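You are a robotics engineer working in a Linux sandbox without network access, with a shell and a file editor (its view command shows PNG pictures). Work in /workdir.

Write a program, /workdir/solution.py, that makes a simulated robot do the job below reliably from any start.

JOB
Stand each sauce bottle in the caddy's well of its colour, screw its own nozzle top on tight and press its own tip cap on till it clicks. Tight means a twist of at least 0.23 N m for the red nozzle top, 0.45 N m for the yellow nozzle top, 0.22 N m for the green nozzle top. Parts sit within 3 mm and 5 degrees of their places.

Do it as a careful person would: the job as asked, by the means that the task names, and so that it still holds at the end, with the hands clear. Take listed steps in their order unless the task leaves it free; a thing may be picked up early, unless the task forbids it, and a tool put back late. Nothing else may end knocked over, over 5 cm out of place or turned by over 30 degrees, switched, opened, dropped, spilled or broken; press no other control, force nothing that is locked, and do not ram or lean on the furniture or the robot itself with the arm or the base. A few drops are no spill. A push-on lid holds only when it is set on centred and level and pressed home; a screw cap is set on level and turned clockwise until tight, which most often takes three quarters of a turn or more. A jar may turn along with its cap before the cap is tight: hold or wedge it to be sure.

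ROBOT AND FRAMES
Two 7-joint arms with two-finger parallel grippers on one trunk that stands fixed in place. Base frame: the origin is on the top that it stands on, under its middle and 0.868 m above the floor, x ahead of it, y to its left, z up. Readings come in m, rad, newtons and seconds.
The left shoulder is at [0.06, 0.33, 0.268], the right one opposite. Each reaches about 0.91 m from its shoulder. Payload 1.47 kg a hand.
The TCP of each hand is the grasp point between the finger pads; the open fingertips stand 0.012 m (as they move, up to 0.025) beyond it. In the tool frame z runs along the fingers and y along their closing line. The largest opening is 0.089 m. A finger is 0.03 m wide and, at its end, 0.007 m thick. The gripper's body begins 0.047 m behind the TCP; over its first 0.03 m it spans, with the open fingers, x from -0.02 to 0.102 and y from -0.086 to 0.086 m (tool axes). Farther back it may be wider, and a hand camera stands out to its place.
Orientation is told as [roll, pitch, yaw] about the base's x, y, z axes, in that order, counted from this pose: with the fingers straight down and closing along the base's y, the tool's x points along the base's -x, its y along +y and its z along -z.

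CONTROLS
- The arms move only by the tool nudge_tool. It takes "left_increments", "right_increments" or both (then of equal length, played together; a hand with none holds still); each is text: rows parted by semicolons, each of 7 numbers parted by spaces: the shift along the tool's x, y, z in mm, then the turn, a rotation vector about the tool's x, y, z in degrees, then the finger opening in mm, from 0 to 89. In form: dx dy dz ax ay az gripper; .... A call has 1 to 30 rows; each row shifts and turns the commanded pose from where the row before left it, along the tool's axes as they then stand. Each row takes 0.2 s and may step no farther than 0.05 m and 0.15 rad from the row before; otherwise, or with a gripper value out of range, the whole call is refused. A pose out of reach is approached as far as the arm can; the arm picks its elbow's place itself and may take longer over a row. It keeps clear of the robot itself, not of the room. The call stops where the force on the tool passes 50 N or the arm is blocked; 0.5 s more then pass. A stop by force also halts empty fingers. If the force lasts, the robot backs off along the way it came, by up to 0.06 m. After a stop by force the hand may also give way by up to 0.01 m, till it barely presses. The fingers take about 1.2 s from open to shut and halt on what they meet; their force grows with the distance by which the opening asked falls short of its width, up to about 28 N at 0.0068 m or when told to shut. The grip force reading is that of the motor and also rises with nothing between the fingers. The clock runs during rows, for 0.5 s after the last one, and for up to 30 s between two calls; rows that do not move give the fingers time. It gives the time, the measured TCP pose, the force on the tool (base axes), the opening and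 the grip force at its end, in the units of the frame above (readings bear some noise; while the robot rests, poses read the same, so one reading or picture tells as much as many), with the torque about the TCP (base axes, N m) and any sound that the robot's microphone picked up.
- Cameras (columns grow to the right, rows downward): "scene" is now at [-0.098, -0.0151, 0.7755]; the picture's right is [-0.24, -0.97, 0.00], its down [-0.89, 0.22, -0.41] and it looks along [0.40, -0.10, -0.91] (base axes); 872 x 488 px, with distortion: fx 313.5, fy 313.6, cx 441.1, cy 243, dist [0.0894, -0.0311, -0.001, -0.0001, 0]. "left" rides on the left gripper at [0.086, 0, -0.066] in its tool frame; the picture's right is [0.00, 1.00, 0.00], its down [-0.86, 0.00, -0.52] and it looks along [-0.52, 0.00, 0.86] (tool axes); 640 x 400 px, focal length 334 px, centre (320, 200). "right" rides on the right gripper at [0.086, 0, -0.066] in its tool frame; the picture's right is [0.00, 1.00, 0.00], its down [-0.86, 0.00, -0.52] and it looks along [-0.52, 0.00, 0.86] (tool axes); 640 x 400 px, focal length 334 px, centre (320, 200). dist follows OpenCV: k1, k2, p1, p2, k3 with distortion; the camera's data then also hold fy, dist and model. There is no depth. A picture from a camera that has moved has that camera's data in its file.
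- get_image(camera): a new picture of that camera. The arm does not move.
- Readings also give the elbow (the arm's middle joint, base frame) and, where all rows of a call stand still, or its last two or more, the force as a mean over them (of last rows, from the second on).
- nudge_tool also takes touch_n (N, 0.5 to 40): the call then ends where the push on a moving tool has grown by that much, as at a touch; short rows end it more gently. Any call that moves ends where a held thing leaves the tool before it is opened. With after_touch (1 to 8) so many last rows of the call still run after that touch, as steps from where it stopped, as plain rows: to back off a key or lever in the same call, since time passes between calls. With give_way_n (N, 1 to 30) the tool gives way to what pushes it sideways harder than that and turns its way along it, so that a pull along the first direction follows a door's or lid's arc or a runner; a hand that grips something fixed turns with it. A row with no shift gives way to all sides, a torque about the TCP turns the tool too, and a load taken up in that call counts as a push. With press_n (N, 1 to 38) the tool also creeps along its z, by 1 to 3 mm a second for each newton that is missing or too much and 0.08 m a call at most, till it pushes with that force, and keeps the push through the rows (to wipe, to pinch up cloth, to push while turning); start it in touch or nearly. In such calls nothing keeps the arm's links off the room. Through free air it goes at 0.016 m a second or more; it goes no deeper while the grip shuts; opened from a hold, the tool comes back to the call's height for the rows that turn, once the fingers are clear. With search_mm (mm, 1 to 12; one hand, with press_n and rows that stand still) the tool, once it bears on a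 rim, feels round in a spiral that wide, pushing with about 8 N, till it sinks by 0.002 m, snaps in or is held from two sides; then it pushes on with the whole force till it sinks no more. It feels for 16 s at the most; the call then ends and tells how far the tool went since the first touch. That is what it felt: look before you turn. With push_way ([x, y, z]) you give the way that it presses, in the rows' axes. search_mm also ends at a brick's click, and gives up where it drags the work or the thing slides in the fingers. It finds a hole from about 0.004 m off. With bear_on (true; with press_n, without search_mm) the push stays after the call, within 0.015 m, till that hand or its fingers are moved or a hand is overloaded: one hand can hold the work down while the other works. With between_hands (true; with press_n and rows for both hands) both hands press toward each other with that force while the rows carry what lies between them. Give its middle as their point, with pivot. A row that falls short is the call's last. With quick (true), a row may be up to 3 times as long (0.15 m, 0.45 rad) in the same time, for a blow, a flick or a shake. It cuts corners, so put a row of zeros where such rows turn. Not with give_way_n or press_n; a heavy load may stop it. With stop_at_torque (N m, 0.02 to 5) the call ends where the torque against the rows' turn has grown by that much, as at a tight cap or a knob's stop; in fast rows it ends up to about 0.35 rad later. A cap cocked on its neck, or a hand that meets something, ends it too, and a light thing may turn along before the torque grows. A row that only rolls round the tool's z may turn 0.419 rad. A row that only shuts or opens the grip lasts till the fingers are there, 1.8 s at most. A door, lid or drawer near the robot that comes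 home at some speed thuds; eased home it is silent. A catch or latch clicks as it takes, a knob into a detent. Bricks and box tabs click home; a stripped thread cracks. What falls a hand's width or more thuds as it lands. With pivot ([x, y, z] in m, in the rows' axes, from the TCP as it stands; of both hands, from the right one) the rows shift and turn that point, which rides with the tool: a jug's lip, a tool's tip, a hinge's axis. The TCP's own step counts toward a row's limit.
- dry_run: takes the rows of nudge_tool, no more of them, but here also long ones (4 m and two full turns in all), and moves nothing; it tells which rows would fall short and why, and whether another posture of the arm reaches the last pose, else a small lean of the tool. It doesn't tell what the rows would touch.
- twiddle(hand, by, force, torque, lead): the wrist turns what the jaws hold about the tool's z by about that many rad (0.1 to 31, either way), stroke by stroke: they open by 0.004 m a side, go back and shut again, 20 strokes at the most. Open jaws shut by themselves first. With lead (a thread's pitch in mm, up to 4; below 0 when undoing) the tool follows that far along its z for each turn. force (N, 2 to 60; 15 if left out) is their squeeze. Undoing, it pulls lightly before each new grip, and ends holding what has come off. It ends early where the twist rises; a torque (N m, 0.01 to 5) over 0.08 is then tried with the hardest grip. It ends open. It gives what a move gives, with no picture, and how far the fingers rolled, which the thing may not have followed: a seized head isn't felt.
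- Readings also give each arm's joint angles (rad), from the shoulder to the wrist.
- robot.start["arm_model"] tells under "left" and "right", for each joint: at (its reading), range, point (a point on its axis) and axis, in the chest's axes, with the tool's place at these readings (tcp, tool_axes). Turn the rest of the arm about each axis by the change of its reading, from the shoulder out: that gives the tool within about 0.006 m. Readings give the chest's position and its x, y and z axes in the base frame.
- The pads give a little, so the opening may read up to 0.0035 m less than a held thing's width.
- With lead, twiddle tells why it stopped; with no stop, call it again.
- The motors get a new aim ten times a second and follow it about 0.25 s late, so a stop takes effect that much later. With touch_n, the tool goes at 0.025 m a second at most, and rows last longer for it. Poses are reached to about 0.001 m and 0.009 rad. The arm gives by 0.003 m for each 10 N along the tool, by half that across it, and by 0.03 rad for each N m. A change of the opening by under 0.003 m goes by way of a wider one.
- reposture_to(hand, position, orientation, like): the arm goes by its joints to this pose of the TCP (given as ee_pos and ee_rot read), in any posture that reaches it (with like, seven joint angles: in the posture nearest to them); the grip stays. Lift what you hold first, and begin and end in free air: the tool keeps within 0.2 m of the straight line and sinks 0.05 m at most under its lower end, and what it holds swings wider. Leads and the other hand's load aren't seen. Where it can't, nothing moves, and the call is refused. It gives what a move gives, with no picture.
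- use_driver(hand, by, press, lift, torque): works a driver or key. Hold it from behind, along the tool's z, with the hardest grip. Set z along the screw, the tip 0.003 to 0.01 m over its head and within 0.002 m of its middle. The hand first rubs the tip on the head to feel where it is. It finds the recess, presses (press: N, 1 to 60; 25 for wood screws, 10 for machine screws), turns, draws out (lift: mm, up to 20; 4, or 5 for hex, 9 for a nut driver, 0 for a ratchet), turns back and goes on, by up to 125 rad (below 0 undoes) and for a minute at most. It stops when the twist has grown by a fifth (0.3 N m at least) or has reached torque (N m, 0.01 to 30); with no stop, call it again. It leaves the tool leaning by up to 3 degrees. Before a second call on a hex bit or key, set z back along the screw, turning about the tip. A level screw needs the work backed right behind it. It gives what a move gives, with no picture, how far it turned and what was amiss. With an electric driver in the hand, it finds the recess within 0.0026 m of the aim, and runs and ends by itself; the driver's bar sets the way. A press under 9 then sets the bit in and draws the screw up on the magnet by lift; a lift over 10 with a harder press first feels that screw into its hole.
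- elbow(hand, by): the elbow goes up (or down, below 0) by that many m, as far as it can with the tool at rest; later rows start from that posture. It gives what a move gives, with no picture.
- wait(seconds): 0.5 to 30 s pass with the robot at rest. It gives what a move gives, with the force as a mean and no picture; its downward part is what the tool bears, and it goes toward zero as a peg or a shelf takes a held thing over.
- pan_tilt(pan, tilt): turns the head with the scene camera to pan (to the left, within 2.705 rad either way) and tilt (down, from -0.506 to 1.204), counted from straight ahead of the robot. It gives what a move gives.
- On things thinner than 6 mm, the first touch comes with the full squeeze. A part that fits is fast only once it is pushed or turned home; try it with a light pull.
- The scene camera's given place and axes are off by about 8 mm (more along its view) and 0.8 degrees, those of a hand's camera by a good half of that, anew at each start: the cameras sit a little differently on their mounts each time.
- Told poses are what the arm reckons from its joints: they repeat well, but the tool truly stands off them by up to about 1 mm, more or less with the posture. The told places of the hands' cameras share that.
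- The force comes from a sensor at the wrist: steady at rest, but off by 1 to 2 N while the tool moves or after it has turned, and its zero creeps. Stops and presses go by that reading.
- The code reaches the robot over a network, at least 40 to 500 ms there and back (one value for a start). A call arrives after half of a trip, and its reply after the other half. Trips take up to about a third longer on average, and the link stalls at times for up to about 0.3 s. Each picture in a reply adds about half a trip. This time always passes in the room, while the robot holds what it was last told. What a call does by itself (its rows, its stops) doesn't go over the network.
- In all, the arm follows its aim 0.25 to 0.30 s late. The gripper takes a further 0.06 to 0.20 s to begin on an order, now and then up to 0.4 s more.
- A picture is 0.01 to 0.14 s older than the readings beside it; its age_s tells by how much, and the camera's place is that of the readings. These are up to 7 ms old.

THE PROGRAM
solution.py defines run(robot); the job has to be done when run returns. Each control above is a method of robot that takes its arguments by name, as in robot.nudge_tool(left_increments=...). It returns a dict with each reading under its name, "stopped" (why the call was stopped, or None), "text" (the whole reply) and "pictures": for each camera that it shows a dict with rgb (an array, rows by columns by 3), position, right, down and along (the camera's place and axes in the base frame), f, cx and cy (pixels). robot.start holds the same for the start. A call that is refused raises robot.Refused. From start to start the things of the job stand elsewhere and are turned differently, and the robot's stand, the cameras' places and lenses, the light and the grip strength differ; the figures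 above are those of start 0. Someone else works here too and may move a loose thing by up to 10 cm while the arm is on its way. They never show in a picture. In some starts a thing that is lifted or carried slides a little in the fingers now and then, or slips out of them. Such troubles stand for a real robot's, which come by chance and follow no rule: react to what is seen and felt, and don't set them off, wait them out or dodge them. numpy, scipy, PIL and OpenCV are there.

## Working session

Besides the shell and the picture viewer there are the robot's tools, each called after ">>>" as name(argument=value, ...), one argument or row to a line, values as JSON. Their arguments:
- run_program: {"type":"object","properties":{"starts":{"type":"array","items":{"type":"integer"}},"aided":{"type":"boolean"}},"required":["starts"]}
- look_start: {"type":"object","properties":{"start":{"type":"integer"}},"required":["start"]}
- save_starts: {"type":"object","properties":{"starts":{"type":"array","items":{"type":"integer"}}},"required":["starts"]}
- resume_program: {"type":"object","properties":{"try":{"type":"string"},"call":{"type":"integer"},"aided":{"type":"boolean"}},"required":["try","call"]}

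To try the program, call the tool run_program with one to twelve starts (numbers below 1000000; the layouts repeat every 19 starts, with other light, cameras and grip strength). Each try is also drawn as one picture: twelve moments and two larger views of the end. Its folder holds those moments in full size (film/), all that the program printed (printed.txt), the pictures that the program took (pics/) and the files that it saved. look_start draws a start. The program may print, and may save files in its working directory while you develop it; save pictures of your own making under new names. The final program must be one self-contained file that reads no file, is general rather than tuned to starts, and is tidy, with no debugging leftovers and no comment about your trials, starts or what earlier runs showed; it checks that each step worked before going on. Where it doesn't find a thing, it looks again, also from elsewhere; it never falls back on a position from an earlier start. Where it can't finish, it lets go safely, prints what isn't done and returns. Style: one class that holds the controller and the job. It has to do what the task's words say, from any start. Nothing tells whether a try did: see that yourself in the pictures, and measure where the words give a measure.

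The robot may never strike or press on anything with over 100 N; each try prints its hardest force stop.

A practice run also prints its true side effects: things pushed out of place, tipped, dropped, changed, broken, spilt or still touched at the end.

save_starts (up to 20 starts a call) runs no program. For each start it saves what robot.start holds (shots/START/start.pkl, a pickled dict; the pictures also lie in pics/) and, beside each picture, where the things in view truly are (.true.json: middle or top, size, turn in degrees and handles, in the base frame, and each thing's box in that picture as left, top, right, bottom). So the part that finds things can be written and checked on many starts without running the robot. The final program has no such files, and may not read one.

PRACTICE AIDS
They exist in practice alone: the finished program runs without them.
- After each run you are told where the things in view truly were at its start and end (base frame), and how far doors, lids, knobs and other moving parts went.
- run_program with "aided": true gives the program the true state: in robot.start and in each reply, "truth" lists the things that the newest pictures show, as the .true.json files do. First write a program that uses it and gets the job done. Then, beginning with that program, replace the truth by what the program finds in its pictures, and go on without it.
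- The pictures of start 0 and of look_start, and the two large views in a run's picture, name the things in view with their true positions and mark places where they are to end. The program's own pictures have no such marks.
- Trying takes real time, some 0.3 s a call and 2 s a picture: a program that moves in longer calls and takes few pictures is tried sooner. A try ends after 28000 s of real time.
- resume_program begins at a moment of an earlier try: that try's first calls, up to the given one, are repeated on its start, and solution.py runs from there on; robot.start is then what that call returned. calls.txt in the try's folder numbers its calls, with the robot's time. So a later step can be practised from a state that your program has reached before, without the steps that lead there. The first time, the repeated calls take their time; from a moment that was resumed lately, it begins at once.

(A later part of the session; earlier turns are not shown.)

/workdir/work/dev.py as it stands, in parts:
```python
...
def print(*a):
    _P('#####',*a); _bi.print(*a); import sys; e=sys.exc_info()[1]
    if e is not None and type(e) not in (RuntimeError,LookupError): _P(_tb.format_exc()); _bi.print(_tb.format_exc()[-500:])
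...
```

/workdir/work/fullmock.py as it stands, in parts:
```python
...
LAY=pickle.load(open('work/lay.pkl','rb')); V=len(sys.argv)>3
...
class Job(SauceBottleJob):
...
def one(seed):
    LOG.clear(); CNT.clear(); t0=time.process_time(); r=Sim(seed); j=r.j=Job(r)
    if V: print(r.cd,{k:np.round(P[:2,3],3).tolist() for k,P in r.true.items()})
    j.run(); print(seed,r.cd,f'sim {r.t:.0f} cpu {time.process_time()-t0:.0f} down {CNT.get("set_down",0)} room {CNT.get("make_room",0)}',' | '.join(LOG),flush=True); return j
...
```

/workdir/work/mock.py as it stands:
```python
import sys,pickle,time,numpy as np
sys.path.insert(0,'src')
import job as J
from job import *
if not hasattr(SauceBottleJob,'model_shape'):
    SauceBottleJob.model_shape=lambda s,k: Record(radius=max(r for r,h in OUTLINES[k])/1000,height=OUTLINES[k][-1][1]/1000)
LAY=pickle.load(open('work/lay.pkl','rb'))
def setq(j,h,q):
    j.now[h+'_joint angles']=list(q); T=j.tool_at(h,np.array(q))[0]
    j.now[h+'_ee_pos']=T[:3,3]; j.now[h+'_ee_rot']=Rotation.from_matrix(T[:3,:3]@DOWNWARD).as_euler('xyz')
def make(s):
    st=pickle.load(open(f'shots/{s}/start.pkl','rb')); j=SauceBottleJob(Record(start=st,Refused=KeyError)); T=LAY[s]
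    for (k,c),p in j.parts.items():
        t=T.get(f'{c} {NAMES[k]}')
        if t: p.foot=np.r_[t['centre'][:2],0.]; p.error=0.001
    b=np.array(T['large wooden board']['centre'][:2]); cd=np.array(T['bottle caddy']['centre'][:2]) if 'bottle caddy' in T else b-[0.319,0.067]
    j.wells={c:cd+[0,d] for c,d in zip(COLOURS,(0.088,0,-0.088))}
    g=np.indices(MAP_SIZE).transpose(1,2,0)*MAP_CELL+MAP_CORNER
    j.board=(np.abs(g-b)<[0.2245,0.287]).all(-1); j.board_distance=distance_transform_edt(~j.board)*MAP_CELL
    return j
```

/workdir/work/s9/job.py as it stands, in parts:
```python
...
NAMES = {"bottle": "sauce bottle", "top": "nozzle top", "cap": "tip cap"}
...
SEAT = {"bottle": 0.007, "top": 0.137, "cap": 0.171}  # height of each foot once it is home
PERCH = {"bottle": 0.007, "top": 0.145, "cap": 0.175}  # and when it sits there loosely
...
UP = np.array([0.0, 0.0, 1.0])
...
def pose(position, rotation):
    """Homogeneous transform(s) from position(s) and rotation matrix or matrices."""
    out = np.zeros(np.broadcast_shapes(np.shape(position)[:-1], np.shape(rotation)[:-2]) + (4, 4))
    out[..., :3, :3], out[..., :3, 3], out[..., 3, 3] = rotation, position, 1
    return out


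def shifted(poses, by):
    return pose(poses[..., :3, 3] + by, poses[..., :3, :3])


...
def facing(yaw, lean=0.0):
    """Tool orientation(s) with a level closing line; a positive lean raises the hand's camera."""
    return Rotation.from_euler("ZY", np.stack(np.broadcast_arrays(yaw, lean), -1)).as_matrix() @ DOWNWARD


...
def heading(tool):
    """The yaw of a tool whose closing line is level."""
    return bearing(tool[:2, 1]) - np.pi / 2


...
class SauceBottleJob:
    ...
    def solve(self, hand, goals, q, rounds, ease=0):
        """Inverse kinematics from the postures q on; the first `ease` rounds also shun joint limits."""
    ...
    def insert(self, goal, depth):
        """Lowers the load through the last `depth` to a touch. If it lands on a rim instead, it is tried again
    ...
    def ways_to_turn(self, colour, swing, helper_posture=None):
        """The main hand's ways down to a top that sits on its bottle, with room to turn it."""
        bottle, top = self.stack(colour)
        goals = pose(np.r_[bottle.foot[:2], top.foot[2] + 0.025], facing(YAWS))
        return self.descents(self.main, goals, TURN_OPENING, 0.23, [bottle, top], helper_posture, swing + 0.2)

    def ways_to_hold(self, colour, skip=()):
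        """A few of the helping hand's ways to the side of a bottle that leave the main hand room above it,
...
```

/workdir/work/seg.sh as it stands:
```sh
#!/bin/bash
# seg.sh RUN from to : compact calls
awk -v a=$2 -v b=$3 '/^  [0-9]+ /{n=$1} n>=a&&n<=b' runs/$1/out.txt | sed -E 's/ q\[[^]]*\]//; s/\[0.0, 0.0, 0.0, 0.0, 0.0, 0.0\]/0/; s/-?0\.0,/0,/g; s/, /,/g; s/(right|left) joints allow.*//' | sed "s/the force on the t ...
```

```bash
cd /workdir && work/seg.sh 032_start123 115 132 260; echo ...; work/seg.sh 032_start123 206 262 230 | grep -v " wait "; echo; work/seg.sh 032_start123 339 375 230 | grep -v " wait "
```

```text
  115 [203.6|318] r 14r [30.6,0.6,62.7,0.1,0.1,0.1] g72 touch_n=5 -> [0.1629,-0.1511,0.1073] [0.002,-0.441,-2.626] F[0.5,0.1,0.1] T[-0.01,0.06,-0.01] w0.072 
  116 [205.6|322] r 1r 0 g0  -> [0.1629,-0.1511,0.1074] [0.004,-0.44,-2.627] F[0.6,-0.1,0.2] T[0.02,0.09,-0.02] w0.0515 
  117 [207.8|326] r 8r [-78.8,0.7,-167.4,0,0,0.0] g0  -> [0.1637,-0.1509,0.2924] [0.002,-0.442,-2.625] F[-0.1,-0.1,-0.6] T[0,0.02,0.0] w0.0515  INHAND [12,0,33] tilt 0
== set_down right (call 117,cpu 80)
  118 [210.3|329] r repost dq=0.012 -> [0.2939,-0.3635,0.2942] [-0.021,-0.433,2.908] F[0.4,-0.1,-0.3] T[0.02,0.07,0.01] w0.0 STOP stopped the held thing left the tool; the commanded pose is now the measured one heard: thud INHAND [-16,-273,309] tilt 90
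##### Trouble: the green sauce bottle slipped out.
== relay yellow nozzle top (call 119,cpu 80)
== take yellow nozzle top stand (call 119,cpu 80)
  120 [215.1|336] r repost dq=0.021 -> [0.1505,-0.2262,0.2075] [0,-0.604,-2.091] F[0.2,0.5,0.0] T[-0.07,0.02,0.0] w0.0 
== pick right yellow nozzle top (call 121,cpu 82)
  122 [216.9|339] r 1r 0 g62  -> [0.1508,-0.2263,0.2076] [-0.003,-0.602,-2.093] F[-0.1,0.3,0.1] T[-0.04,-0.01,0.02] w0.0623 
  124 pic right
     seen right gt 1.00 e2.2 [-3  0  0]; gc 0.99 e3.0 tilt0/0 az0 [ 0  0 -1]
  125 [220.2|343] r 6r [69.5,0,101.4,-0.1,0.1,0.1] g62  -> [0.1509,-0.2266,0.0847] [-0.002,-0.604,-2.094] F[0,0.5,0.1] T[-0.07,0.01,0.02] w0.0623 
  127 pic right
     seen right yt 0.98 e1.6 [1 0 0]; gt 1.00 e2.2 [-3  0  0]; gc 0.99 e3.0 tilt0/0 az0 [ 0  0 -1]
  128 [224.2|349] r 11r [29.6,1.0,44.9,-0.1,0.2,-0.0] g62 touch_n=5 -> [0.1517,-0.2269,0.0501] [0.007,-0.592,-2.1] F[0.1,-0.5,0.0] T[0.07,0.02,-0.03] w0.0623 STOP row 9 touch 
##### Trouble: the right hand met something on its way down.
== look_at  (call 128,cpu 83)
  129 [226.4|351] r 7r [-88.1,0.9,-131.0,0,0,0.0] g62  -> [0.1515,-0.2271,0.2082] [0.005,-0.595,-2.098] F[-0.1,-0.1,0.1] T[0.03,-0.01,0.0] w0.0623 
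  130 [228.2|355] r repost dq=0.067 -> [0.1784,-0.2513,0.2499] [0.253,-0.145,-2.816] F[-0.1,-0.1,0.2] T[0.04,-0.01,0.01] w0.0623 
  131 [229.9|357] r repost dq=0.105 -> [0.203,-0.2564,0.2499] [-0.002,0.002,2.84] F[0.2,-0.1,-0.5] T[0.05,0.04,0.02] w0.0623 
...
  208 pic right
     seen right rt 1.00 e2.1 [0 3 0]; yt 0.94 e12.8 tilt90/0 az-91 [  9 -36  -4]; yc 0.77 e1.7 [ 8  4 -1]; gb 0.99 e2.2 tilt90/90 az-61 [ 0 -1  0]
  209 [372.6|582] r 6r [68.2,0.8,100.5,-0.3,-0.1,-0.1] g72  -> [0.1348,-0.6204,0.084] [0.003,-0.602,2.072] F[0.1,-0.1,0.2] T[-0.02,-0.01,0.0] w0.072 
  211 pic right
     seen right gb 0.99 e2.2 tilt90/90 az-61 [ 0 -1  0]; gc 1.00 e2.3 tilt0/0 az0 [-1 -4 -1]
  212 [378.0|590] r 11r [29.5,-0.8,42.0,0.2,0.1,0.1] g72 touch_n=5 -> [0.1358,-0.6206,0.0332] [0.005,-0.602,2.072] F[-0.2,0.1,0.3] T[-0.04,-0.03,0.0] w0.072 
  213 [380.0|593] r 1r 0 g0  -> [0.1358,-0.6206,0.0332] [0.005,-0.604,2.072] F[0,0.2,0.2] T[-0.02,0.01,0.02] w0.05 
  214 [382.2|597] r 8r [-105.1,0.8,-152.3,0,0,0.0] g0  -> [0.1355,-0.6204,0.2186] [0.003,-0.602,2.074] F[-0.1,-0.1,-0.3] T[0.02,-0.01,-0.01] w0.0504  INHAND [1,0,48] tilt 44
== line_up green sauce bottle (call 214,cpu 124)
  215 [385.9|603] r repost dq=0.009 -> [0.2837,-0.3097,0.3053] [0.002,0.962,1.575] F[0.3,0.2,-0.2] T[0.01,0.05,0.0] w0.0504  INHAND [0,-1,46] tilt 46
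  217 [387.7|606] r repost dq=0.006 -> [0.3612,-0.3959,0.3048] [-0.004,-0.002,0.775] F[-0.2,0,-0.5] T[-0.04,0.02,0.0] w0.0504  INHAND [0,0,47] tilt 10
  220 pic right
  221 [390.6|612] r repost dq=0.005 -> [0.2845,-0.3096,0.3051] [0.005,0.965,1.579] F[0.5,0.3,-0.4] T[-0.04,0.08,-0.05] w0.05  INHAND [-3,0,46] tilt 43
  223 pic right
     gauge [-82.14  -0.    65.42] pitch 55.4 agree 0.08 score 0.00 green sauce bottle: err [-0.5 29.3 -3.4] true [0.285,-0.346,0.276] tilt 43
     measure well [ 0.2865 -0.3152] [0.285,-0.23,0.026] [] []
== insert  (call 223,cpu 125)
  224 [398.5|626] r 14r [-112.8,-2.1,76.2,-0.1,0.3,0.2] g0 touch_n=5 -> [0.2859,-0.3085,0.1688] [-0.005,0.967,1.568] F[-0.2,0.1,-0.7] T[-0.03,0,0.02] w0.05  INHAND [-3,-1,46] tilt 43
  225 [402.9|633] r 30r [-48.6,0.2,33.5,0,0,0.0] g0 touch_n=3 -> [0.2862,-0.3093,0.1369] [-0.005,0.974,1.566] F[-0.2,-1.8,0.9] T[-0.18,0,0.0] w0.05 STOP row 19 touch 
  227 [405.0|637] r 2r [-2.5,0,1.7,0,0,0.0] g0  -> [0.2865,-0.309,0.1352] [-0.007,0.981,1.566] F[-0.3,-2.2,4.1] T[-0.42,0.02,0.0] w0.05  INHAND [-3,0,46] tilt 44
  229 [407.1|641] r 2r [3.3,0,-2.2,0,0,0.0] g0  -> [0.2866,-0.3076,0.1385] [-0.007,0.969,1.566] F[0,-0.5,-0.1] T[-0.06,-0.01,0.01] w0.05  INHAND [-2,0,47] tilt 44
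     contact side [-0.1372 -0.9905  0.    ] true [0.287,-0.345,0.11] []
  230 [408.1|643] r 2r [2.6,0.1,-2.2,-0.2,-0.1,-0.2] g0  -> [0.2865,-0.3076,0.1416] [0.007,0.963,1.578] F[0,0.2,0.0] T[0.03,-0.01,0.0] w0.05  INHAND [-2,-1,47] tilt 43
  231 [409.6|645] r 17r [-27.8,-0.1,19.3,0,0,0.0] g0 touch_n=3 -> [0.2861,-0.3081,0.1371] [0.006,0.974,1.576] F[-0.1,-0.5,-0.3] T[-0.04,-0.01,0.01] w0.05 STOP row 4 touch 
  233 [411.7|649] r 2r [-2.5,0,1.7,0,0,0.0] g0  -> [0.2863,-0.3087,0.1355] [-0.001,0.979,1.571] F[0.2,-2.4,3.3] T[-0.42,0,0.0] w0.05  INHAND [-3,-1,47] tilt 44
  235 [413.8|652] r 2r [3.3,0,-2.2,0,0,0.0] g0  -> [0.2861,-0.3082,0.138] [0.002,0.967,1.573] F[-0.5,-0.7,-0.2] T[-0.11,0,0.02] w0.05  INHAND [-3,-1,47] tilt 44
     contact side [ 0.1123 -0.9937  0.    ] true [0.287,-0.345,0.109] []
  236 [414.8|653] r 2r [2.2,0.2,-4.0,0,0,0.1] g0  -> [0.2864,-0.3055,0.142] [-0.002,0.963,1.564] F[-0.3,-0.3,-0.5] T[0.01,-0.03,0.02] w0.05  INHAND [-2,-1,47] tilt 44
  237 [415.9|655] r 2r [0.5,0.4,0.5,0,0,0.0] g0  -> [0.2858,-0.3067,0.1418] [-0.002,0.965,1.562] F[0.2,-0.1,-0.8] T[-0.03,0.02,-0.03] w0.05  INHAND [-2,0,47] tilt 44
  238 [417.4|657] r 18r [-28.0,0,19.4,0,0,0.0] g0 touch_n=3 -> [0.2856,-0.3076,0.138] [-0.002,0.97,1.564] F[0,-1.8,0.6] T[-0.2,-0.03,0.04] w0.05 STOP row 5 touch 
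  240 [419.4|661] r 2r [-2.5,0,1.7,0,0,0.0] g0  -> [0.2852,-0.3066,0.1366] [-0.003,0.978,1.562] F[0.1,-2.3,3.8] T[-0.45,-0.04,0.08] w0.05  INHAND [-3,-1,47] tilt 45
  242 [421.5|665] r 2r [3.3,0,-2.2,0,0,0.0] g0  -> [0.2856,-0.3057,0.1391] [-0.002,0.963,1.562] F[-0.3,0.2,-0.1] T[0.02,-0.03,0.04] w0.05  INHAND [-2,-1,47] tilt 44
     contact side [-0.2326 -0.9726  0.    ] true [0.286,-0.343,0.111] []
  243 [422.6|666] r 2r [3.2,-0.5,-2.3,0.3,0.2,-0.3] g0  -> [0.2859,-0.3067,0.1433] [0.003,0.97,1.578] F[0.2,0.1,-0.5] T[-0.02,0.02,-0.02] w0.05  INHAND [-2,-1,47] tilt 45
  244 [423.6|668] r 2r [-0.7,-0.2,-0.7,0,0,0.0] g0  -> [0.2863,-0.3057,0.1429] [0.003,0.97,1.578] F[0,-0.1,-0.3] T[0.02,0,0.01] w0.05  INHAND [-2,-1,47] tilt 45
  245 [425.2|670] r 18r [-29.0,-0.1,19.9,0,0,0.0] g0 touch_n=3 -> [0.2864,-0.3059,0.1373] [0.002,0.977,1.576] F[-0.1,-0.9,1.5] T[-0.22,-0.05,0.04] w0.05 STOP row 5 touch 
  247 [427.3|673] r 2r [-2.5,0,1.7,0,0,0.0] g0  -> [0.286,-0.306,0.1351] [-0.002,0.981,1.575] F[0.6,-2.0,3.9] T[-0.48,-0.1,0.07] w0.05  INHAND [-2,-1,47] tilt 46
  249 [429.4|677] r 2r [3.3,0,-2.2,0,0,0.0] g0  -> [0.2866,-0.3054,0.1374] [0.004,0.967,1.578] F[-0.2,-0.1,-0.1] T[-0.1,-0.01,0.01] w0.05  INHAND [-2,0,47] tilt 45
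     contact side [-0.1375 -0.9905  0.    ] true [0.287,-0.343,0.109] []
  250 [430.5|679] r 2r [3.2,-0.1,-4.0,-0.1,0,0.2] g0  -> [0.2863,-0.3041,0.1425] [0.003,0.965,1.578] F[0.1,0.2,-0.5] T[-0.04,0.01,-0.02] w0.05  INHAND [-2,-1,47] tilt 45
  251 [432.1|681] r 18r [-28.6,-0.1,19.8,0,0,0.0] g0 touch_n=3 -> [0.2863,-0.3046,0.1371] [0.002,0.978,1.574] F[-0.1,-0.7,0.3] T[-0.03,0,0.01] w0.05 STOP row 5 touch 
  253 [434.2|685] r 2r [-2.5,0,1.7,0,0,0.0] g0  -> [0.2862,-0.3051,0.1357] [-0.005,0.981,1.569] F[-0.4,-1.9,3.7] T[-0.36,-0.02,0.03] w0.05  INHAND [-2,-1,47] tilt 46
  255 [436.3|690] r 2r [3.3,0,-2.2,0,0,0.0] g0  -> [0.286,-0.3037,0.1385] [-0.005,0.97,1.569] F[-0.2,-0.2,0.2] T[-0.1,-0.03,0.04] w0.05  INHAND [-2,-1,46] tilt 45
     contact side [ 0.2059 -0.9786  0.    ] true [0.287,-0.341,0.111] []
  256 [437.3|691] r 2r [2.4,0.1,-2.9,-0.2,-0.2,-0.1] g0  -> [0.2865,-0.3029,0.1421] [0.009,0.967,1.572] F[0,-0.3,-0.3] T[0.05,0,0.01] w0.05  INHAND [-2,-1,46] tilt 45
  257 [438.7|694] r 18r [-28.3,-0.2,19.5,0,0,0.0] g0 touch_n=3 -> [0.2861,-0.304,0.1379] [0.011,0.972,1.573] F[0.1,-1.6,0.8] T[-0.18,0,-0.02] w0.05 STOP row 4 touch 
  259 [440.8|698] r 2r [-2.5,0,1.7,0,0,0.0] g0  -> [0.2864,-0.3032,0.1367] [0.01,0.981,1.572] F[-0.4,-2.1,3.8] T[-0.43,0.01,-0.01] w0.05  INHAND [-2,-1,47] tilt 46
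  261 [442.9|702] r 2r [3.3,0,-2.2,0,0,0.0] g0  -> [0.2865,-0.3031,0.1396] [0.009,0.965,1.573] F[0,-0.2,0.1] T[0.07,0.01,0.0] w0.05  INHAND [-2,-1,47] tilt 45
     contact side [-0.4414 -0.8973  0.    ] true [0.287,-0.341,0.111] []
  262 [444.0|705] r 2r [2.2,-0.5,-2.6,0.4,0.1,0.1] g0  -> [0.2865,-0.3024,0.1427] [-0.005,0.969,1.569] F[-0.1,0,-0.6] T[-0.03,0,0.0] w0.05  INHAND [-2,0,47] tilt 46
##### Trouble: the green sauce bottle did not go into its well.
== stand_bottle green sauce bottle (call 262,cpu 125)
== line_up green sauce bottle (call 262,cpu 125)

  339 [549.5|858] r 8r [132.6,-1.3,-129.0,0,0,0.0] g0  -> [0.1231,-0.5936,0.2161] [-0.007,0.797,0.248] F[0,0.2,-0.5] T[-0.02,0,0.02] w0.05  INHAND [18,-1,29] tilt 87
== line_up green sauce bottle (call 339,cpu 133)
  340 [553.2|863] r repost dq=0.004 -> [0.2619,-0.4844,0.2652] [0.785,0.016,2.337] F[-0.1,-0.6,-0.6] T[0.12,-0.05,-0.02] w0.05  INHAND [19,0,28] tilt 59
  341 [555.8|867] r repost dq=0.003 -> [0.2876,-0.3104,0.3067] [-0.002,-0.773,-1.831] F[-0.2,-0.4,0.0] T[0.15,-0.1,0.01] w0.05  INHAND [19,0,29] tilt 4
  343 [557.3|869] r repost dq=0.004 -> [0.3731,-0.3831,0.3063] [0.001,-0.002,-2.236] F[-0.1,-0.7,0.0] T[0.2,-0.05,0.02] w0.05  INHAND [19,0,29] tilt 41
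  346 pic right
  347 [560.1|874] r repost dq=0.008 -> [0.2872,-0.3106,0.307] [0.004,-0.773,-1.833] F[-0.2,-0.6,-0.7] T[0.1,-0.06,0.01] w0.05  INHAND [19,0,29] tilt 4
  349 pic right
     gauge [65.78  0.   83.91] pitch -39.0 agree 0.06 score 0.40 green sauce bottle: err [0.2 1.7 0.2] true [0.286,-0.317,0.273] tilt 3
     measure well [ 0.2873 -0.3163] [0.285,-0.23,0.026] [] []
== insert  (call 349,cpu 134)
  350 [568.3|888] r 14r [88.1,1.2,104.1,0.2,5.2,-0.1] g0 touch_n=5 -> [0.2874,-0.3146,0.1701] [0,-0.682,-1.833] F[0.5,0.1,0.2] T[0.03,0.05,-0.03] w0.05  INHAND [22,0,30] tilt 0
  351 [570.6|891] r 30r [36.9,0,45.5,0,0,0.0] g0 touch_n=3 -> [0.2873,-0.3144,0.1582] [0,-0.682,-1.834] F[-0.3,0.2,-0.4] T[-0.03,-0.03,0.02] w0.05 STOP row 9 touch 
  353 [572.7|894] r 2r [1.9,0,2.3,0,0,0.0] g0  -> [0.2872,-0.3141,0.1576] [-0.001,-0.686,-1.832] F[-3.0,-0.4,7.3] T[-0.06,0.1,-0.01] w0.05  INHAND [22,0,30] tilt 1
  355 [574.8|897] r 2r [-2.5,0,-3.1,0,0,0.0] g0  -> [0.2878,-0.3148,0.1589] [0.002,-0.683,-1.832] F[0,0.2,-0.5] T[-0.04,0,0.01] w0.05  INHAND [22,1,30] tilt 0
     contact side [ 0.9837  0.1796 -0.    ] true [0.288,-0.317,0.122] []
  356 [575.9|898] r 2r [-3.2,-2.4,-3.0,0.1,0.1,0.0] g0  -> [0.2848,-0.3151,0.1633] [-0.01,-0.681,-1.834] F[-0.2,-0.3,-0.9] T[-0.01,-0.01,0.0] w0.05  INHAND [22,0,30] tilt 0
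  357 [576.9|899] r 2r [0.3,0.9,-0.2,0,0,0.0] g0  -> [0.2864,-0.3145,0.163] [-0.008,-0.681,-1.836] F[-0.5,0.1,-0.6] T[-0.03,-0.06,0.04] w0.05  INHAND [22,0,30] tilt 0
  358 [578.5|902] r 27r [33.6,0.3,41.5,0,0,0.0] g0 touch_n=3 -> [0.2871,-0.3142,0.1576] [-0.008,-0.681,-1.836] F[0.1,-0.2,0.3] T[0.01,0,-0.01] w0.05 STOP row 5 touch 
  360 [580.6|905] r 2r [1.9,0,2.3,0,0,0.0] g0  -> [0.2871,-0.3143,0.1575] [-0.009,-0.679,-1.834] F[-0.6,-1.8,8.6] T[0.02,0.05,0.03] w0.05  INHAND [21,0,30] tilt 0
  362 [582.7|907] r 2r [-2.5,0,-3.1,0,0,0.0] g0  -> [0.2862,-0.314,0.1586] [-0.009,-0.681,-1.836] F[0.2,0.1,-0.4] T[-0.02,0.02,-0.01] w0.05  INHAND [22,1,30] tilt 0
     contact side [ 0.0097  1.     -0.    ] true [0.286,-0.316,0.122] []
  363 [583.7|909] r 2r [-4.0,1.4,-1.9,-0.6,0,-0.2] g0  -> [0.2872,-0.3172,0.1627] [0.003,-0.681,-1.834] F[-0.1,0,-0.4] T[-0.01,-0.01,0.0] w0.05  INHAND [22,0,30] tilt 0
  364 [584.7|910] r 2r [0.6,-0.4,-0.4,0,0,0.0] g0  -> [0.2866,-0.3157,0.1625] [0.001,-0.681,-1.834] F[0.1,0,-0.2] T[0.01,0.01,-0.01] w0.05  INHAND [21,0,30] tilt 0
  365 [586.2|912] r 27r [33.3,-0.1,41.1,0,0,0.0] g0 touch_n=3 -> [0.2867,-0.3158,0.1574] [0.003,-0.683,-1.834] F[-0.3,0.5,0.9] T[-0.04,-0.03,0.03] w0.05 STOP row 5 touch 
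  367 [588.3|915] r 2r [1.9,0,2.3,0,0,0.0] g0  -> [0.2869,-0.3153,0.1573] [0.003,-0.686,-1.836] F[-3.1,-0.4,9.3] T[-0.14,0.04,0.0] w0.05  INHAND [22,0,30] tilt 1
  369 [590.4|918] r 2r [-2.5,0,-3.1,0,0,0.0] g0  -> [0.2868,-0.3151,0.1582] [0.003,-0.681,-1.835] F[-0.1,0.5,-0.3] T[-0.04,-0.02,0.02] w0.05  INHAND [22,1,30] tilt 0
     contact side [ 0.9966  0.0825 -0.    ] true [0.287,-0.317,0.121] []
  370 [591.4|920] r 2r [-3.7,-1.8,-2.4,0.1,0,-0.1] g0  -> [0.2851,-0.3167,0.1621] [0.003,-0.681,-1.835] F[0.2,0.4,-0.4] T[-0.05,0.03,-0.01] w0.05  INHAND [22,0,30] tilt 0
  371 [592.5|921] r 2r [0.2,-0.6,-0.5,0,0,0.0] g0  -> [0.284,-0.3164,0.1629] [0.002,-0.681,-1.835] F[0.3,0.2,0.0] T[0,0.03,-0.02] w0.05  INHAND [22,0,30] tilt 0
  372 [593.5|922] r 2r [0.6,0.3,0,0,0,0.0] g0  -> [0.2845,-0.3154,0.1629] [0.003,-0.681,-1.835] F[0.4,0.3,0.0] T[0,0.03,-0.03] w0.05  INHAND [22,0,30] tilt 0
  373 [599.3|930] r 27r [33.6,-0.1,41.4,0,0,0.0] g0 touch_n=3 -> [0.2846,-0.3157,0.1166] [0.002,-0.682,-1.835] F[-0.2,-0.3,1.0] T[0.03,-0.02,0.02] w0.05 STOP row 26 touch 
  374 [600.5|931] r 1r 0 g72  -> [0.2846,-0.3157,0.1166] [0.002,-0.682,-1.835] F[-0.1,-0.2,0.2] T[0.03,-0.02,0.01] w0.0724 
  375 [602.1|932] r 5r [-72.0,0.2,-88.7,0,0,0.0] g72  -> [0.2844,-0.3159,0.2307] [0.001,-0.681,-1.833] F[-0.6,-0.1,-0.1] T[0.01,-0.07,0.07] w0.0724 
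== set_top green nozzle top (call 375,cpu 134)
== take green nozzle top mount (call 375,cpu 134)
```

```bash
cd /workdir && python - <<'E'
import re,glob,numpy as np
R={}
for f in sorted(glob.glob('runs/02[6-9]_start*/out.txt')+glob.glob('runs/032*/out.txt')):
    for l in open(f):
        m=re.match(r'\s+gauge .* score (-?[\d.]+) \w+ (\w+ \w+): err \[(.*?)\] .* tilt (\d+)',l)
        if m: R.setdefault(m.group(2),[]).append((float(m.group(1)),np.linalg.norm(np.array(m.group(3).split(),float)),f[5:16]))
for k,v in R.items():
    s=np.array([x[0] for x in v]); e=np.array([x[1] for x in v]); g=e<4
    print(k,len(v),'good score pct',np.percentile(s[g],[0,1,5,25,50]).round(2),'bad',[(a,round(b),c) for a,b,c in v if b>=4])
E
cat > work/fm_lay.py <<'E'
import sys; sys.path.insert(0,'work')
a=sys.argv; lay=int(a[1]); lo,hi=int(a[2]),int(a[3]); sys.argv=a[:1]+a[2:]
import fullmock as F, numpy as np
def layout(seed):
    T=F.LAY[lay]; cd=np.array(T['large wooden board']['centre'][:2])-[0.319,0.067]
    return cd,{(k,c):np.r_[T[f'{c} {F.NAMES[k]}']['centre'][:2],0] for k,c in F.KEYS}
F.layout=layout
i0=F.Job.__init__
for seed in range(lo,hi):
    def init(s,r): i0(s,r); s.random=np.random.default_rng(seed)
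    F.Job.__init__=init; F.one(seed)
E
cat work/fm1.log work/fm2.log | wc -l; pkill -f fullmock; (timeout 500 python work/fm_lay.py 2 0 4 > work/l1.log &) ; timeout 500 python work/fm_lay.py 2 4 8; sleep 20; cat work/l1.log; work/seg.sh 032_start116 156 186 260
```

```text
nozzle top 248 good score pct [0.27 0.3  0.34 0.38 0.42] bad [(0.23, 9, '026_start31')]
tip cap 322 good score pct [0.28 0.3  0.32 0.39 0.42] bad [(0.48, 4, '026_start21'), (0.38, 5, '027_start46'), (0.37, 9, '028_start38'), (0.41, 15, '028_start41'), (0.48, 15, '028_start41'), (0.5, 14, '028_start41'), (0.43, 12, '028_start62'), (0.51, 12, '028_start62'), (0.48, 12, '028_start62'), (0.49, 12, '028_start62'), (0.52, 13, '028_start62'), (0.55, 13, '028_start62'), (0.57, 12, '028_start62'), (0.51, 12, '028_start62'), (0.54, 12, '028_start62'), (0.53, 12, '028_start62'), (0.53, 13, '028_start62'), (0.52, 12, '028_start62'), (0.45, 6, '028_start62'), (0.4, 14, '028_start62'), (0.49, 18, '028_start62'), (0.52, 18, '028_start62'), (0.54, 19, '028_start62'), (0.44, 7, '028_start62'), (0.42, 14, '028_start62'), (0.39, 19, '028_start62'), (0.51, 20, '028_start62'), (0.51, 20, '028_start62'), (0.53, 20, '028_start62'), (0.43, 13, '028_start62'), (0.51, 13, '028_start62'), (0.43, 19, '028_start62'), (0.51, 17, '028_start62'), (0.47, 18, '028_start62'), (0.55, 17, '028_start62'), (0.49, 18, '028_start62'), (0.49, 18, '028_start62'), (0.47, 17, '028_start62'), (0.46, 20, '028_start62'), (0.49, 20, '028_start62'), (0.48, 21, '028_start62'), (0.43, 14, '028_start62'), (0.53, 21, '028_start62'), (0.58, 21, '028_start62'), (0.56, 21, '028_start62'), (0.58, 22, '028_start62'), (0.58, 22, '028_start62'), (0.59, 23, '028_start62'), (0.6, 22, '028_start62'), (0.59, 23, '028_start62'), (0.57, 22, '028_start62'), (0.57, 23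, '028_start62'), (0.59, 22, '028_start62'), (0.59, 23, '028_start62'), (0.6, 22, '028_start62'), (0.59, 22, '028_start62'), (0.45, 23, '028_start62'), (0.6, 23, '028_start62')]
sauce bottle 154 good score pct [0.   0.   0.25 0.48 0.52] bad [(0.17, 8, '026_start21'), (0.44, 4, '026_start22'), (0.41, 22, '027_start41'), (0.36, 22, '027_start41'), (0.35, 15, '027_start41'), (0.41, 9, '027_start42'), (0.48, 5, '027_start46'), (0.52, 4, '028_start61'), (0.45, 5, '032_start11'), (0.0, 30, '032_start12'), (0.0, 31, '032_start12'), (0.0, 28, '032_start12')]
115
4 [ 0.285 -0.33 ] sim 729 cpu 81 down 4 room 1 Trouble: no free way for the left arm. | All done.
5 [ 0.285 -0.33 ] sim 745 cpu 69 down 4 room 1 All done.
6 [ 0.285 -0.33 ] sim 706 cpu 63 down 3 room 0 Trouble: no free way for the left arm. | All done.
7 [ 0.285 -0.33 ] sim 716 cpu 51 down 3 room 0 All done.
0 [ 0.285 -0.33 ] sim 738 cpu 70 down 4 room 1 All done.
1 [ 0.285 -0.33 ] sim 728 cpu 112 down 4 room 1 Trouble: no free way for the left arm. | Trouble: no free way for the left arm. | Trouble: no free way for the left arm. | Trouble: no free way for the left arm. | All done.
2 [ 0.285 -0.33 ] sim 704 cpu 45 down 3 room 0 All done.
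  156 [257.2|389] r 2r [0,0,-3.0,0,0,0.0] g0  -> [0.2838,-0.4186,0.1719] [-0.012,-0.005,1.686] F[0.5,1.8,0.5] T[0.2,-0.14,0.02] w0.0429  INHAND [2,0,2] tilt 1
  157 [258.5|390] r 1r 0 g62  -> [0.2838,-0.4186,0.1718] [-0.005,0.002,1.685] F[-0.3,0,0.1] T[0.01,-0.04,0.0] w0.0629 
  158 [259.7|391] r 3r [0.1,-0.3,-57.8,0,0,0.0] g62  -> [0.2834,-0.4194,0.2297] [-0.005,0.002,1.685] F[-0.4,-0.2,-0.2] T[0.03,-0.05,-0.01] w0.0629 
== tighten green nozzle top (call 158,cpu 47)
== hold_bottle green (call 158,cpu 47)
  159 [261.8|393] r 7r [0.3,-0.9,-169.9,0,0,0.0] g62  -> [0.2835,-0.4197,0.3998] [-0.005,0.002,1.685] F[-0.4,-0.3,-0.1] T[0.06,-0.04,-0.02] w0.0629 
  160 [264.6|397] l 1r 0 g74  -> [0.2413,0.6861,0.3474] [0,0,-2.041] F[-0.4,-1.0,0.3] T[0.17,-0.07,0.0] w0.074 
  161 [279.0|425] r 1r 0 g56  -> [0.2835,-0.4196,0.3995] [-0.005,0.002,1.685] F[-0.1,0.1,0.1] T[-0.01,-0.01,-0.01] w0.0559 
##### Trouble: no free way for the left arm.
== tighten green nozzle top (call 161,cpu 61)
== hold_bottle green (call 161,cpu 61)
##### Trouble: no free way for the left arm.
== clear_hands  (call 161,cpu 74)
  162 [293.9|451] r repost dq=0.016 -> [0.2399,-0.543,0.4275] [-0.103,0.033,1.864] F[-0.3,0.1,0.1] T[-0.02,-0.03,0.0] w0.0559 
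  163 [295.4|453] r repost dq=0.037 -> [0.2423,-0.6862,0.3476] [-0.004,-0.002,2.038] F[-0.2,0.1,0.2] T[-0.02,-0.03,-0.01] w0.0559 
== tighten green nozzle top (call 163,cpu 74)
== hold_bottle green (call 163,cpu 74)
  164 [297.4|455] r 3r [-0.1,-0.2,-53.5,0,0,0.0] g56  -> [0.2413,-0.6866,0.4013] [-0.002,0,2.037] F[-0.5,-0.1,0.2] T[0.01,-0.07,0.0] w0.0559 
== make_room green sauce bottle (call 164,cpu 74)
== take red tip cap move (call 164,cpu 89)
  165 [318.3|497] r repost dq=0.016 -> [0.279,-0.6278,0.2083] [-0.002,-0.003,2.616] F[0,0,0.3] T[0,0.01,0.0] w0.0559 
== pick right red tip cap (call 166,cpu 93)
  167 [319.7|499] r 1r 0 g36  -> [0.2789,-0.628,0.2084] [-0.002,-0.002,2.615] F[0,0.1,0.2] T[-0.02,-0.01,0.0] w0.0359 
  169 pic right
     seen right rb 0.97 e2.6 [ 0  1 -1]; rc 1.00 e1.8 [ 1  0 -1]; yt 0.97 e2.1 [-2 -2  0]; yc 1.00 e3.6 [ 2 -3 -1]
  170 [323.5|504] r 7r [-4.2,1.4,152.7,-0.1,0.1,-0.2] g36  -> [0.2744,-0.6266,0.0553] [-0.003,0,2.623] F[-0.1,0,0.1] T[0,-0.02,0.0] w0.0359 
  172 pic right
     seen right rc 1.00 e1.1 [ 1  0 -1]
  173 [326.9|508] r 6r [0.2,0.1,27.6,-0.1,-0.1,0.3] g36 touch_n=5 -> [0.2744,-0.6268,0.0275] [0.005,-0.002,2.614] F[0.1,0.2,0.1] T[-0.03,0.02,0.0] w0.0359 
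  174 [328.3|510] r 1r 0 g0  -> [0.2745,-0.6269,0.0277] [0.005,-0.002,2.614] F[0.1,0,0.2] T[-0.01,0.02,0.01] w0.0166 
  175 [330.6|513] r 8r [-0.4,0.9,-185.0,0,0,0.0] g0  -> [0.2735,-0.6265,0.2129] [0.005,-0.002,2.614] F[0.2,0.1,0.0] T[-0.01,0.04,0.0] w0.0166  INHAND [0,1,17] tilt 0
== set_down right (call 175,cpu 94)
  176 [332.1|515] r repost dq=0.013 -> [0.2998,-0.6702,0.2126] [0.005,-0.002,2.614] F[0.1,0.1,0.0] T[-0.03,0.02,0.0] w0.0166  INHAND [0,0,18] tilt 0
  179 pic right
     seen right rb 0.97 e2.6 [ 0  1 -1]; yt 0.97 e2.1 [-2 -2  0]; yc 1.00 e3.8 [ 1 -3 -1]
  180 [335.7|521] r 7r [0.7,-0.3,159.9,0.3,0,0.0] g0  -> [0.3006,-0.6697,0.0527] [-0.004,0,2.614] F[0.2,0.1,0.2] T[0,0.04,0.0] w0.0166  INHAND [0,1,17] tilt 0
  181 [338.6|526] r 29r [-0.4,0.9,85.0,-0.2,-0.1,0.0] g0 touch_n=3 -> [0.3004,-0.6698,0.0275] [-0.004,0,2.614] F[-0.2,0.2,0.8] T[-0.02,-0.01,0.0] w0.0166 STOP row 11 touch 
  182 [339.8|527] r 1r 0 g36  -> [0.3004,-0.6698,0.0274] [-0.004,0,2.614] F[-0.1,0,-0.2] T[0,-0.02,0.0] w0.0355 
  183 [342.1|529] r 8r [0,-0.8,-206.2,0,0,0.0] g36  -> [0.3008,-0.6697,0.2343] [-0.004,0,2.614] F[0.1,0.1,-0.3] T[-0.01,0.01,0.0] w0.0355 
  184 [344.1|530] r 7r [0,-0.7,-169.3,0,0,0.0] g36  -> [0.3009,-0.6696,0.4033] [-0.004,0,2.614] F[0.1,0.2,0.0] T[-0.04,0.01,0.0] w0.0355 
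  185 [349.4|538] l repost dq=0.087 -> [0.4812,0.4268,0.2894] [0.012,-0.204,2.815] F[-0.6,-1.1,0.2] T[0.15,-0.12,-0.03] w0.074 
  186 [351.8|541] l repost dq=0.034 -> [0.5127,-0.0928,0.1946] [0.269,0.463,1.511] F[-0.6,-0.8,-0.4] T[0.06,-0.08,-0.01] w0.074 
```

```bash
cd /workdir && cat > work/t30.py <<'E'
import sys; sys.path.insert(0,'work')
from mock import *
np.set_printoptions(precision=2,suppress=True,linewidth=200)
for s in map(int,sys.argv[1:]):
    j=make(s); setq(j,'left',[1.06,-0.27,-0.04,1.97,-0.01,1.44,0]); setq(j,'right',[-1.07,-0.26,-0.03,1.97,0,1.44,0.01])
    j.park=lambda h:None
    arm=j.arms['left']; az=1.1; goal=pose(arm.shoulder+(0.4*np.cos(az),0.4*np.sin(az),0.08),facing(az+np.pi)); setq(j,'left',j.solve('left',goal[None],np.array([[az*arm.axes[0,2],-.2,0,2.1,0,1.2,0]]),30)[0][0])
    for c in ('green','yellow','red'):
        for k in('bottle','top'):
            p=j.parts[k,c]; p.foot=np.r_[j.wells[c],PERCH[k]]; p.stage='set'
        w=j.ways_to_turn(c,1.15)[0]; q=j.solve('right',shifted(w.hover,0.15*UP)[None],w.q[None],20)[0][0]; setq(j,'right',q)
        out=[]
        for skip in ((),[p for p in j.parts.values() if p.stage=='loose']):
          for r in range(2 if not skip else 1):
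            H=j.ways_to_hold(c,skip); out.append([(round(h.effort,1),round(float(np.degrees(heading(h.goal))))) for h in H])
        print(s,c,out,flush=True)
        p=j.parts['cap',c]; p.foot=np.r_[j.wells[c],SEAT['cap']]; p.stage='home'
E
(timeout 550 python work/t30.py 2 1 7 18 0 3 4 5 > work/l1.log &); timeout 550 python work/t30.py 6 8 9 10 11 14 15 16 17; sleep 5; cat work/l1.log | sed 's/np.float64//g'
```

```text
6 green [[(np.float64(1.5), 40), (np.float64(1.6), 40), (np.float64(1.6), 40)], [(np.float64(1.9), 40), (np.float64(2.2), 50), (np.float64(2.2), 50)], [(np.float64(1.5), 40), (np.float64(2.2), 50), (np.float64(1.5), 40)]]
6 yellow [[(np.float64(1.6), 40), (np.float64(1.7), 40), (np.float64(1.9), 20)], [(np.float64(1.5), 40), (np.float64(1.6), 40), (np.float64(1.8), 20)], [(np.float64(2.1), 30), (np.float64(2.1), -200), (np.float64(1.8), 20)]]
6 red [[(np.float64(1.8), 60), (np.float64(1.7), 50), (np.float64(1.7), 30)], [(np.float64(1.6), 50), (np.float64(1.5), 40), (np.float64(1.6), 30)], [(np.float64(1.6), 40), (np.float64(1.7), 30), (np.float64(1.8), 20)]]
8 green [[(np.float64(1.5), 40), (np.float64(1.6), 40), (np.float64(1.7), 40)], [(np.float64(1.9), 40), (np.float64(2.3), 50), (np.float64(1.6), 40)], [(np.float64(1.9), 40), (np.float64(1.6), 40), (np.float64(1.8), 40)]]
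8 yellow [[(np.float64(1.6), 30), (np.float64(1.6), 30), (np.float64(1.6), 40)], [(np.float64(2.0), 40), (np.float64(1.6), 40), (np.float64(1.6), 30)], [(np.float64(1.5), 40), (np.float64(1.6), 30), (np.float64(1.6), 30)]]
8 red [[(np.float64(1.5), 40), (np.float64(1.6), 50), (np.float64(1.7), 60)], [(np.float64(1.7), 60), (np.float64(1.7), 60), (np.float64(1.6), 40)], [(np.float64(1.8), 70), (np.float64(1.5), 40), (np.float64(1.6), 30)]]
9 green [[(np.float64(1.5), 40), (np.float64(1.6), 40), (np.float64(1.6), 40)], [(np.float64(1.9), 40), (np.float64(2.2), 50), (np.float64(2.2), 50)], [(np.float64(1.5), 40), (np.float64(1.5), 40), (np.float64(2.2), 50)]]
9 yellow [[(np.float64(1.5), 40), (np.float64(1.7), 40), (np.float64(1.9), 20)], [(np.float64(1.5), 40), (np.float64(1.6), 40), (np.float64(1.8), 20)], [(np.float64(2.1), 30), (np.float64(2.1), -200), (np.float64(1.8), 20)]]
9 red [[(np.float64(1.8), 60), (np.float64(1.7), 50), (np.float64(1.7), 30)], [(np.float64(1.5), 40), (np.float64(1.6), 50), (np.float64(1.6), 30)], [(np.float64(1.5), 40), (np.float64(1.7), 30), (np.float64(1.8), 20)]]
10 green [[(np.float64(1.5), 40), (np.float64(1.6), 40), (np.float64(1.6), 40)], [(np.float64(1.9), 40), (np.float64(2.2), 50), (np.float64(2.2), 50)], [(np.float64(1.5), 40), (np.float64(2.2), 50), (np.float64(1.5), 40)]]
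10 yellow [[(np.float64(1.6), 40), (np.float64(1.7), 40), (np.float64(1.9), 20)], [(np.float64(1.5), 40), (np.float64(1.6), 40), (np.float64(1.8), 20)], [(np.float64(2.1), 30), (np.float64(2.1), -200), (np.float64(1.8), 20)]]
10 red [[(np.float64(1.8), 60), (np.float64(1.7), 50), (np.float64(1.7), 30)], [(np.float64(1.6), 50), (np.float64(1.5), 40), (np.float64(1.6), 30)], [(np.float64(1.6), 40), (np.float64(1.7), 30), (np.float64(1.8), 20)]]
11 green [[(np.float64(1.5), 40), (np.float64(1.6), 40), (np.float64(1.6), 40)], [(np.float64(1.9), 40), (np.float64(2.2), 50), (np.float64(2.2), 50)], [(np.float64(1.5), 40), (np.float64(1.5), 40), (np.float64(2.2), 50)]]
11 yellow [[(np.float64(1.5), 40), (np.float64(1.7), 40), (np.float64(1.9), 20)], [(np.float64(1.5), 40), (np.float64(1.6), 40), (np.float64(1.8), 20)], [(np.float64(2.1), 30), (np.float64(2.1), -200), (np.float64(1.8), 20)]]
11 red [[(np.float64(1.8), 60), (np.float64(1.7), 50), (np.float64(1.7), 30)], [(np.float64(1.5), 40), (np.float64(1.6), 50), (np.float64(1.6), 30)], [(np.float64(1.5), 40), (np.float64(1.7), 30), (np.float64(1.8), 20)]]
14 green [[(np.float64(2.0), 30), (np.float64(1.5), 40), (np.float64(1.6), 40)], [(np.float64(1.9), 40), (np.float64(1.6), 30), (np.float64(1.7), 40)], [(np.float64(1.9), 40), (np.float64(1.6), 40), (np.float64(1.7), 30)]]
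14 yellow [[(np.float64(1.5), 40), (np.float64(1.7), 30), (np.float64(1.7), 30)], [(np.float64(2.0), 40), (np.float64(2.1), -200), (np.float64(1.6), 40)], [(np.float64(2.1), 30), (np.float64(2.1), -200), (np.float64(1.8), 20)]]
14 red [[(np.float64(1.8), 60), (np.float64(1.7), 50), (np.float64(1.7), 30)], [(np.float64(1.6), 50), (np.float64(1.5), 40), (np.float64(1.6), 30)], [(np.float64(1.6), 40), (np.float64(1.7), 30), (np.float64(1.8), 20)]]
15 green [[(np.float64(1.7), 10), (np.float64(1.7), 20), (np.float64(1.9), 10)], [(np.float64(1.6), 30), (np.float64(1.6), 30), (np.float64(1.6), 20)], [(np.float64(2.0), -210), (np.float64(1.6), 20), (np.float64(1.6), 10)]]
15 yellow [[(np.float64(2.0), 40), (np.float64(1.7), 40), (np.float64(2.4), 10)], [(np.float64(1.6), 40), (np.float64(2.3), 10), (np.float64(1.7), 30)], [(np.float64(2.0), 30), (np.float64(2.2), 10), (np.float64(1.7), 40)]]
15 red [[(np.float64(1.6), 30), (np.float64(1.9), 20), (np.float64(1.8), 30)], [(np.float64(1.9), 30), (np.float64(2.0), 50), (np.float64(2.0), 20)], [(np.float64(2.0), 40), (np.float64(2.2), 10), (np.float64(1.8), 40)]]
16 green [[(np.float64(1.5), 40), (np.float64(1.6), 40), (np.float64(1.6), 40)], [(np.float64(1.5), 40), (np.float64(2.3), 50), (np.float64(1.6), 40)], [(np.float64(1.9), 40), (np.float64(1.6), 40), (np.float64(1.7), 30)]]
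16 yellow [[(np.float64(1.5), 40), (np.float64(1.7), 30), (np.float64(1.7), 30)], [(np.float64(1.9), 40), (np.float64(2.1), -200), (np.float64(1.6), 40)], [(np.float64(2.1), 30), (np.float64(2.1), -200), (np.float64(1.8), 20)]]
16 red [[(np.float64(1.8), 60), (np.float64(1.7), 50), (np.float64(1.7), 30)], [(np.float64(1.5), 40), (np.float64(1.6), 50), (np.float64(1.6), 30)], [(np.float64(1.5), 40), (np.float64(1.7), 30), (np.float64(1.8), 20)]]
17 green [[(np.float64(1.5), 40), (np.float64(1.6), 40), (np.float64(1.6), 40)], [(np.float64(1.9), 40), (np.float64(2.2), 50), (np.float64(2.2), 50)], [(np.float64(1.5), 40), (np.float64(1.5), 40), (np.float64(2.2), 50)]]
17 yellow [[(np.float64(1.5), 40), (np.float64(1.7), 40), (np.float64(1.9), 20)], [(np.float64(1.5), 40), (np.float64(1.6), 40), (np.float64(1.8), 20)], [(np.float64(2.1), 30), (np.float64(2.1), -200), (np.float64(1.8), 20)]]
17 red [[(np.float64(1.8), 60), (np.float64(1.7), 50), (np.float64(1.7), 30)], [(np.float64(1.5), 40), (np.float64(1.6), 50), (np.float64(1.6), 30)], [(np.float64(1.5), 40), (np.float64(1.7), 30), (np.float64(1.8), 20)]]
2 green [[((3.3), 50), ((3.9), 50)], [], [((1.7), 50), ((1.8), 50), ((2.1), 50)]]
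2 yellow [[((2.0), 30), ((1.5), 40), ((1.5), 40)], [((1.5), 40), ((1.5), 40), ((1.6), 40)], [((1.6), 30), ((1.6), 40), ((1.7), 30)]]
2 red [[((1.5), 40), ((1.6), 50), ((1.6), 30)], [((1.7), 60), ((1.5), 40), ((1.6), 30)], [((1.7), 60), ((1.6), 30), ((1.7), 30)]]
1 green [[((1.8), 50), ((2.6), 50), ((2.4), 60)], [((2.1), 50), ((2.2), 50), ((1.8), 50)], [((1.8), 50), ((2.1), 50), ((2.4), 60)]]
1 yellow [[((1.5), 40), ((1.5), 30), ((1.6), 30)], [((1.5), 40), ((1.6), 30), ((1.6), 40)], [((1.5), 40), ((1.5), 30), ((2.2), 50)]]
1 red [[((1.6), 60), ((1.7), 50), ((1.8), 60)], [((1.7), 60), ((1.6), 30), ((1.6), 50)], [((1.7), 60), ((1.7), 60), ((1.5), 40)]]
7 green [[((1.8), 50), ((2.6), 50), ((2.4), 60)], [((2.1), 50), ((2.2), 50), ((1.8), 50)], [((1.8), 50), ((2.1), 50), ((2.4), 60)]]
7 yellow [[((1.5), 40), ((1.6), 30), ((1.6), 30)], [((1.5), 40), ((1.6), 30), ((1.6), 40)], [((1.5), 40), ((1.6), 30), ((2.2), 50)]]
7 red [[((1.6), 60), ((1.7), 50), ((1.8), 60)], [((1.7), 60), ((1.6), 50), ((1.6), 30)], [((1.7), 60), ((1.7), 60), ((1.5), 40)]]
18 green [[((3.4), 70), ((3.5), 70), ((6.0), -260)], [((3.4), 70)], [((2.1), 50), ((2.2), 50), ((1.8), 50)]]
18 yellow [[((1.9), 40), ((1.6), 40), ((1.6), 30)], [((1.5), 40), ((1.5), 30), ((1.6), 30)], [((1.5), 40), ((1.6), 30), ((1.6), 40)]]
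18 red [[((1.5), 40), ((1.6), 50), ((1.6), 30)], [((1.7), 50), ((1.7), 60), ((2.0), 40)], [((1.6), 50), ((1.7), 60), ((1.6), 30)]]
0 green [[((2.1), 20), ((2.0), -210), ((1.7), 20)], [((1.6), 40), ((1.6), 20), ((1.6), 10)], [((1.6), 30), ((1.6), 30), ((1.6), 20)]]
0 yellow [[((2.0), 40), ((2.1), -180), ((2.3), 50)], [((2.1), -180), ((1.6), 40), ((2.3), 10)], [((1.6), 40), ((1.6), 40), ((2.2), -190)]]
0 red [[((1.6), 30), ((1.7), 30), ((1.8), 30)], [((2.1), 20), ((1.5), 40), ((1.8), 30)], [((1.6), 40), ((1.8), 30), ((1.8), 20)]]
3 green [[((2.0), 30), ((2.0), 30), ((1.5), 40)], [((1.5), 40), ((1.6), 40), ((1.6), 30)], [((1.6), 20), ((1.6), 40), ((2.0), 20)]]
3 yellow [[((1.6), 30), ((1.6), 40), ((1.6), 40)], [((1.5), 40), ((1.6), 30), ((1.7), 30)], [((1.7), 30), ((1.8), 20), ((1.8), 50)]]
3 red [[((1.8), 20), ((1.9), 60), ((1.9), 50)], [((1.5), 50), ((1.6), 40), ((1.6), 30)], [((1.8), 80), ((2.0), 30), ((1.8), 70)]]
4 green [[((2.0), 30), ((2.0), 30), ((1.5), 40)], [((1.5), 40), ((1.6), 40), ((1.6), 30)], [((1.6), 20), ((1.6), 40), ((2.0), 20)]]
4 yellow [[((1.6), 30), ((1.6), 40), ((1.6), 40)], [((1.5), 40), ((1.6), 30), ((1.7), 30)], [((2.1), 30), ((1.5), 40), ((1.6), 40)]]
4 red [[((1.8), 20), ((1.9), 60), ((1.9), 50)], [((1.5), 50), ((1.6), 40), ((1.6), 30)], [((1.8), 80), ((2.0), 30), ((1.8), 70)]]
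5 green [[((1.5), 40), ((1.6), 40), ((1.6), 40)], [((1.9), 40), ((2.2), 50), ((2.2), 50)], [((1.5), 40), ((1.5), 40), ((2.2), 50)]]
5 yellow [[((1.5), 40), ((1.7), 40), ((1.9), 20)], [((1.5), 40), ((1.6), 40), ((1.8), 20)], [((2.1), 30), ((2.1), -200), ((1.8), 20)]]
5 red [[((1.8), 60), ((1.7), 50), ((1.7), 30)], [((1.5), 40), ((1.6), 50), ((1.6), 30)], [((1.5), 40), ((1.7), 30), ((1.8), 20)]]
```

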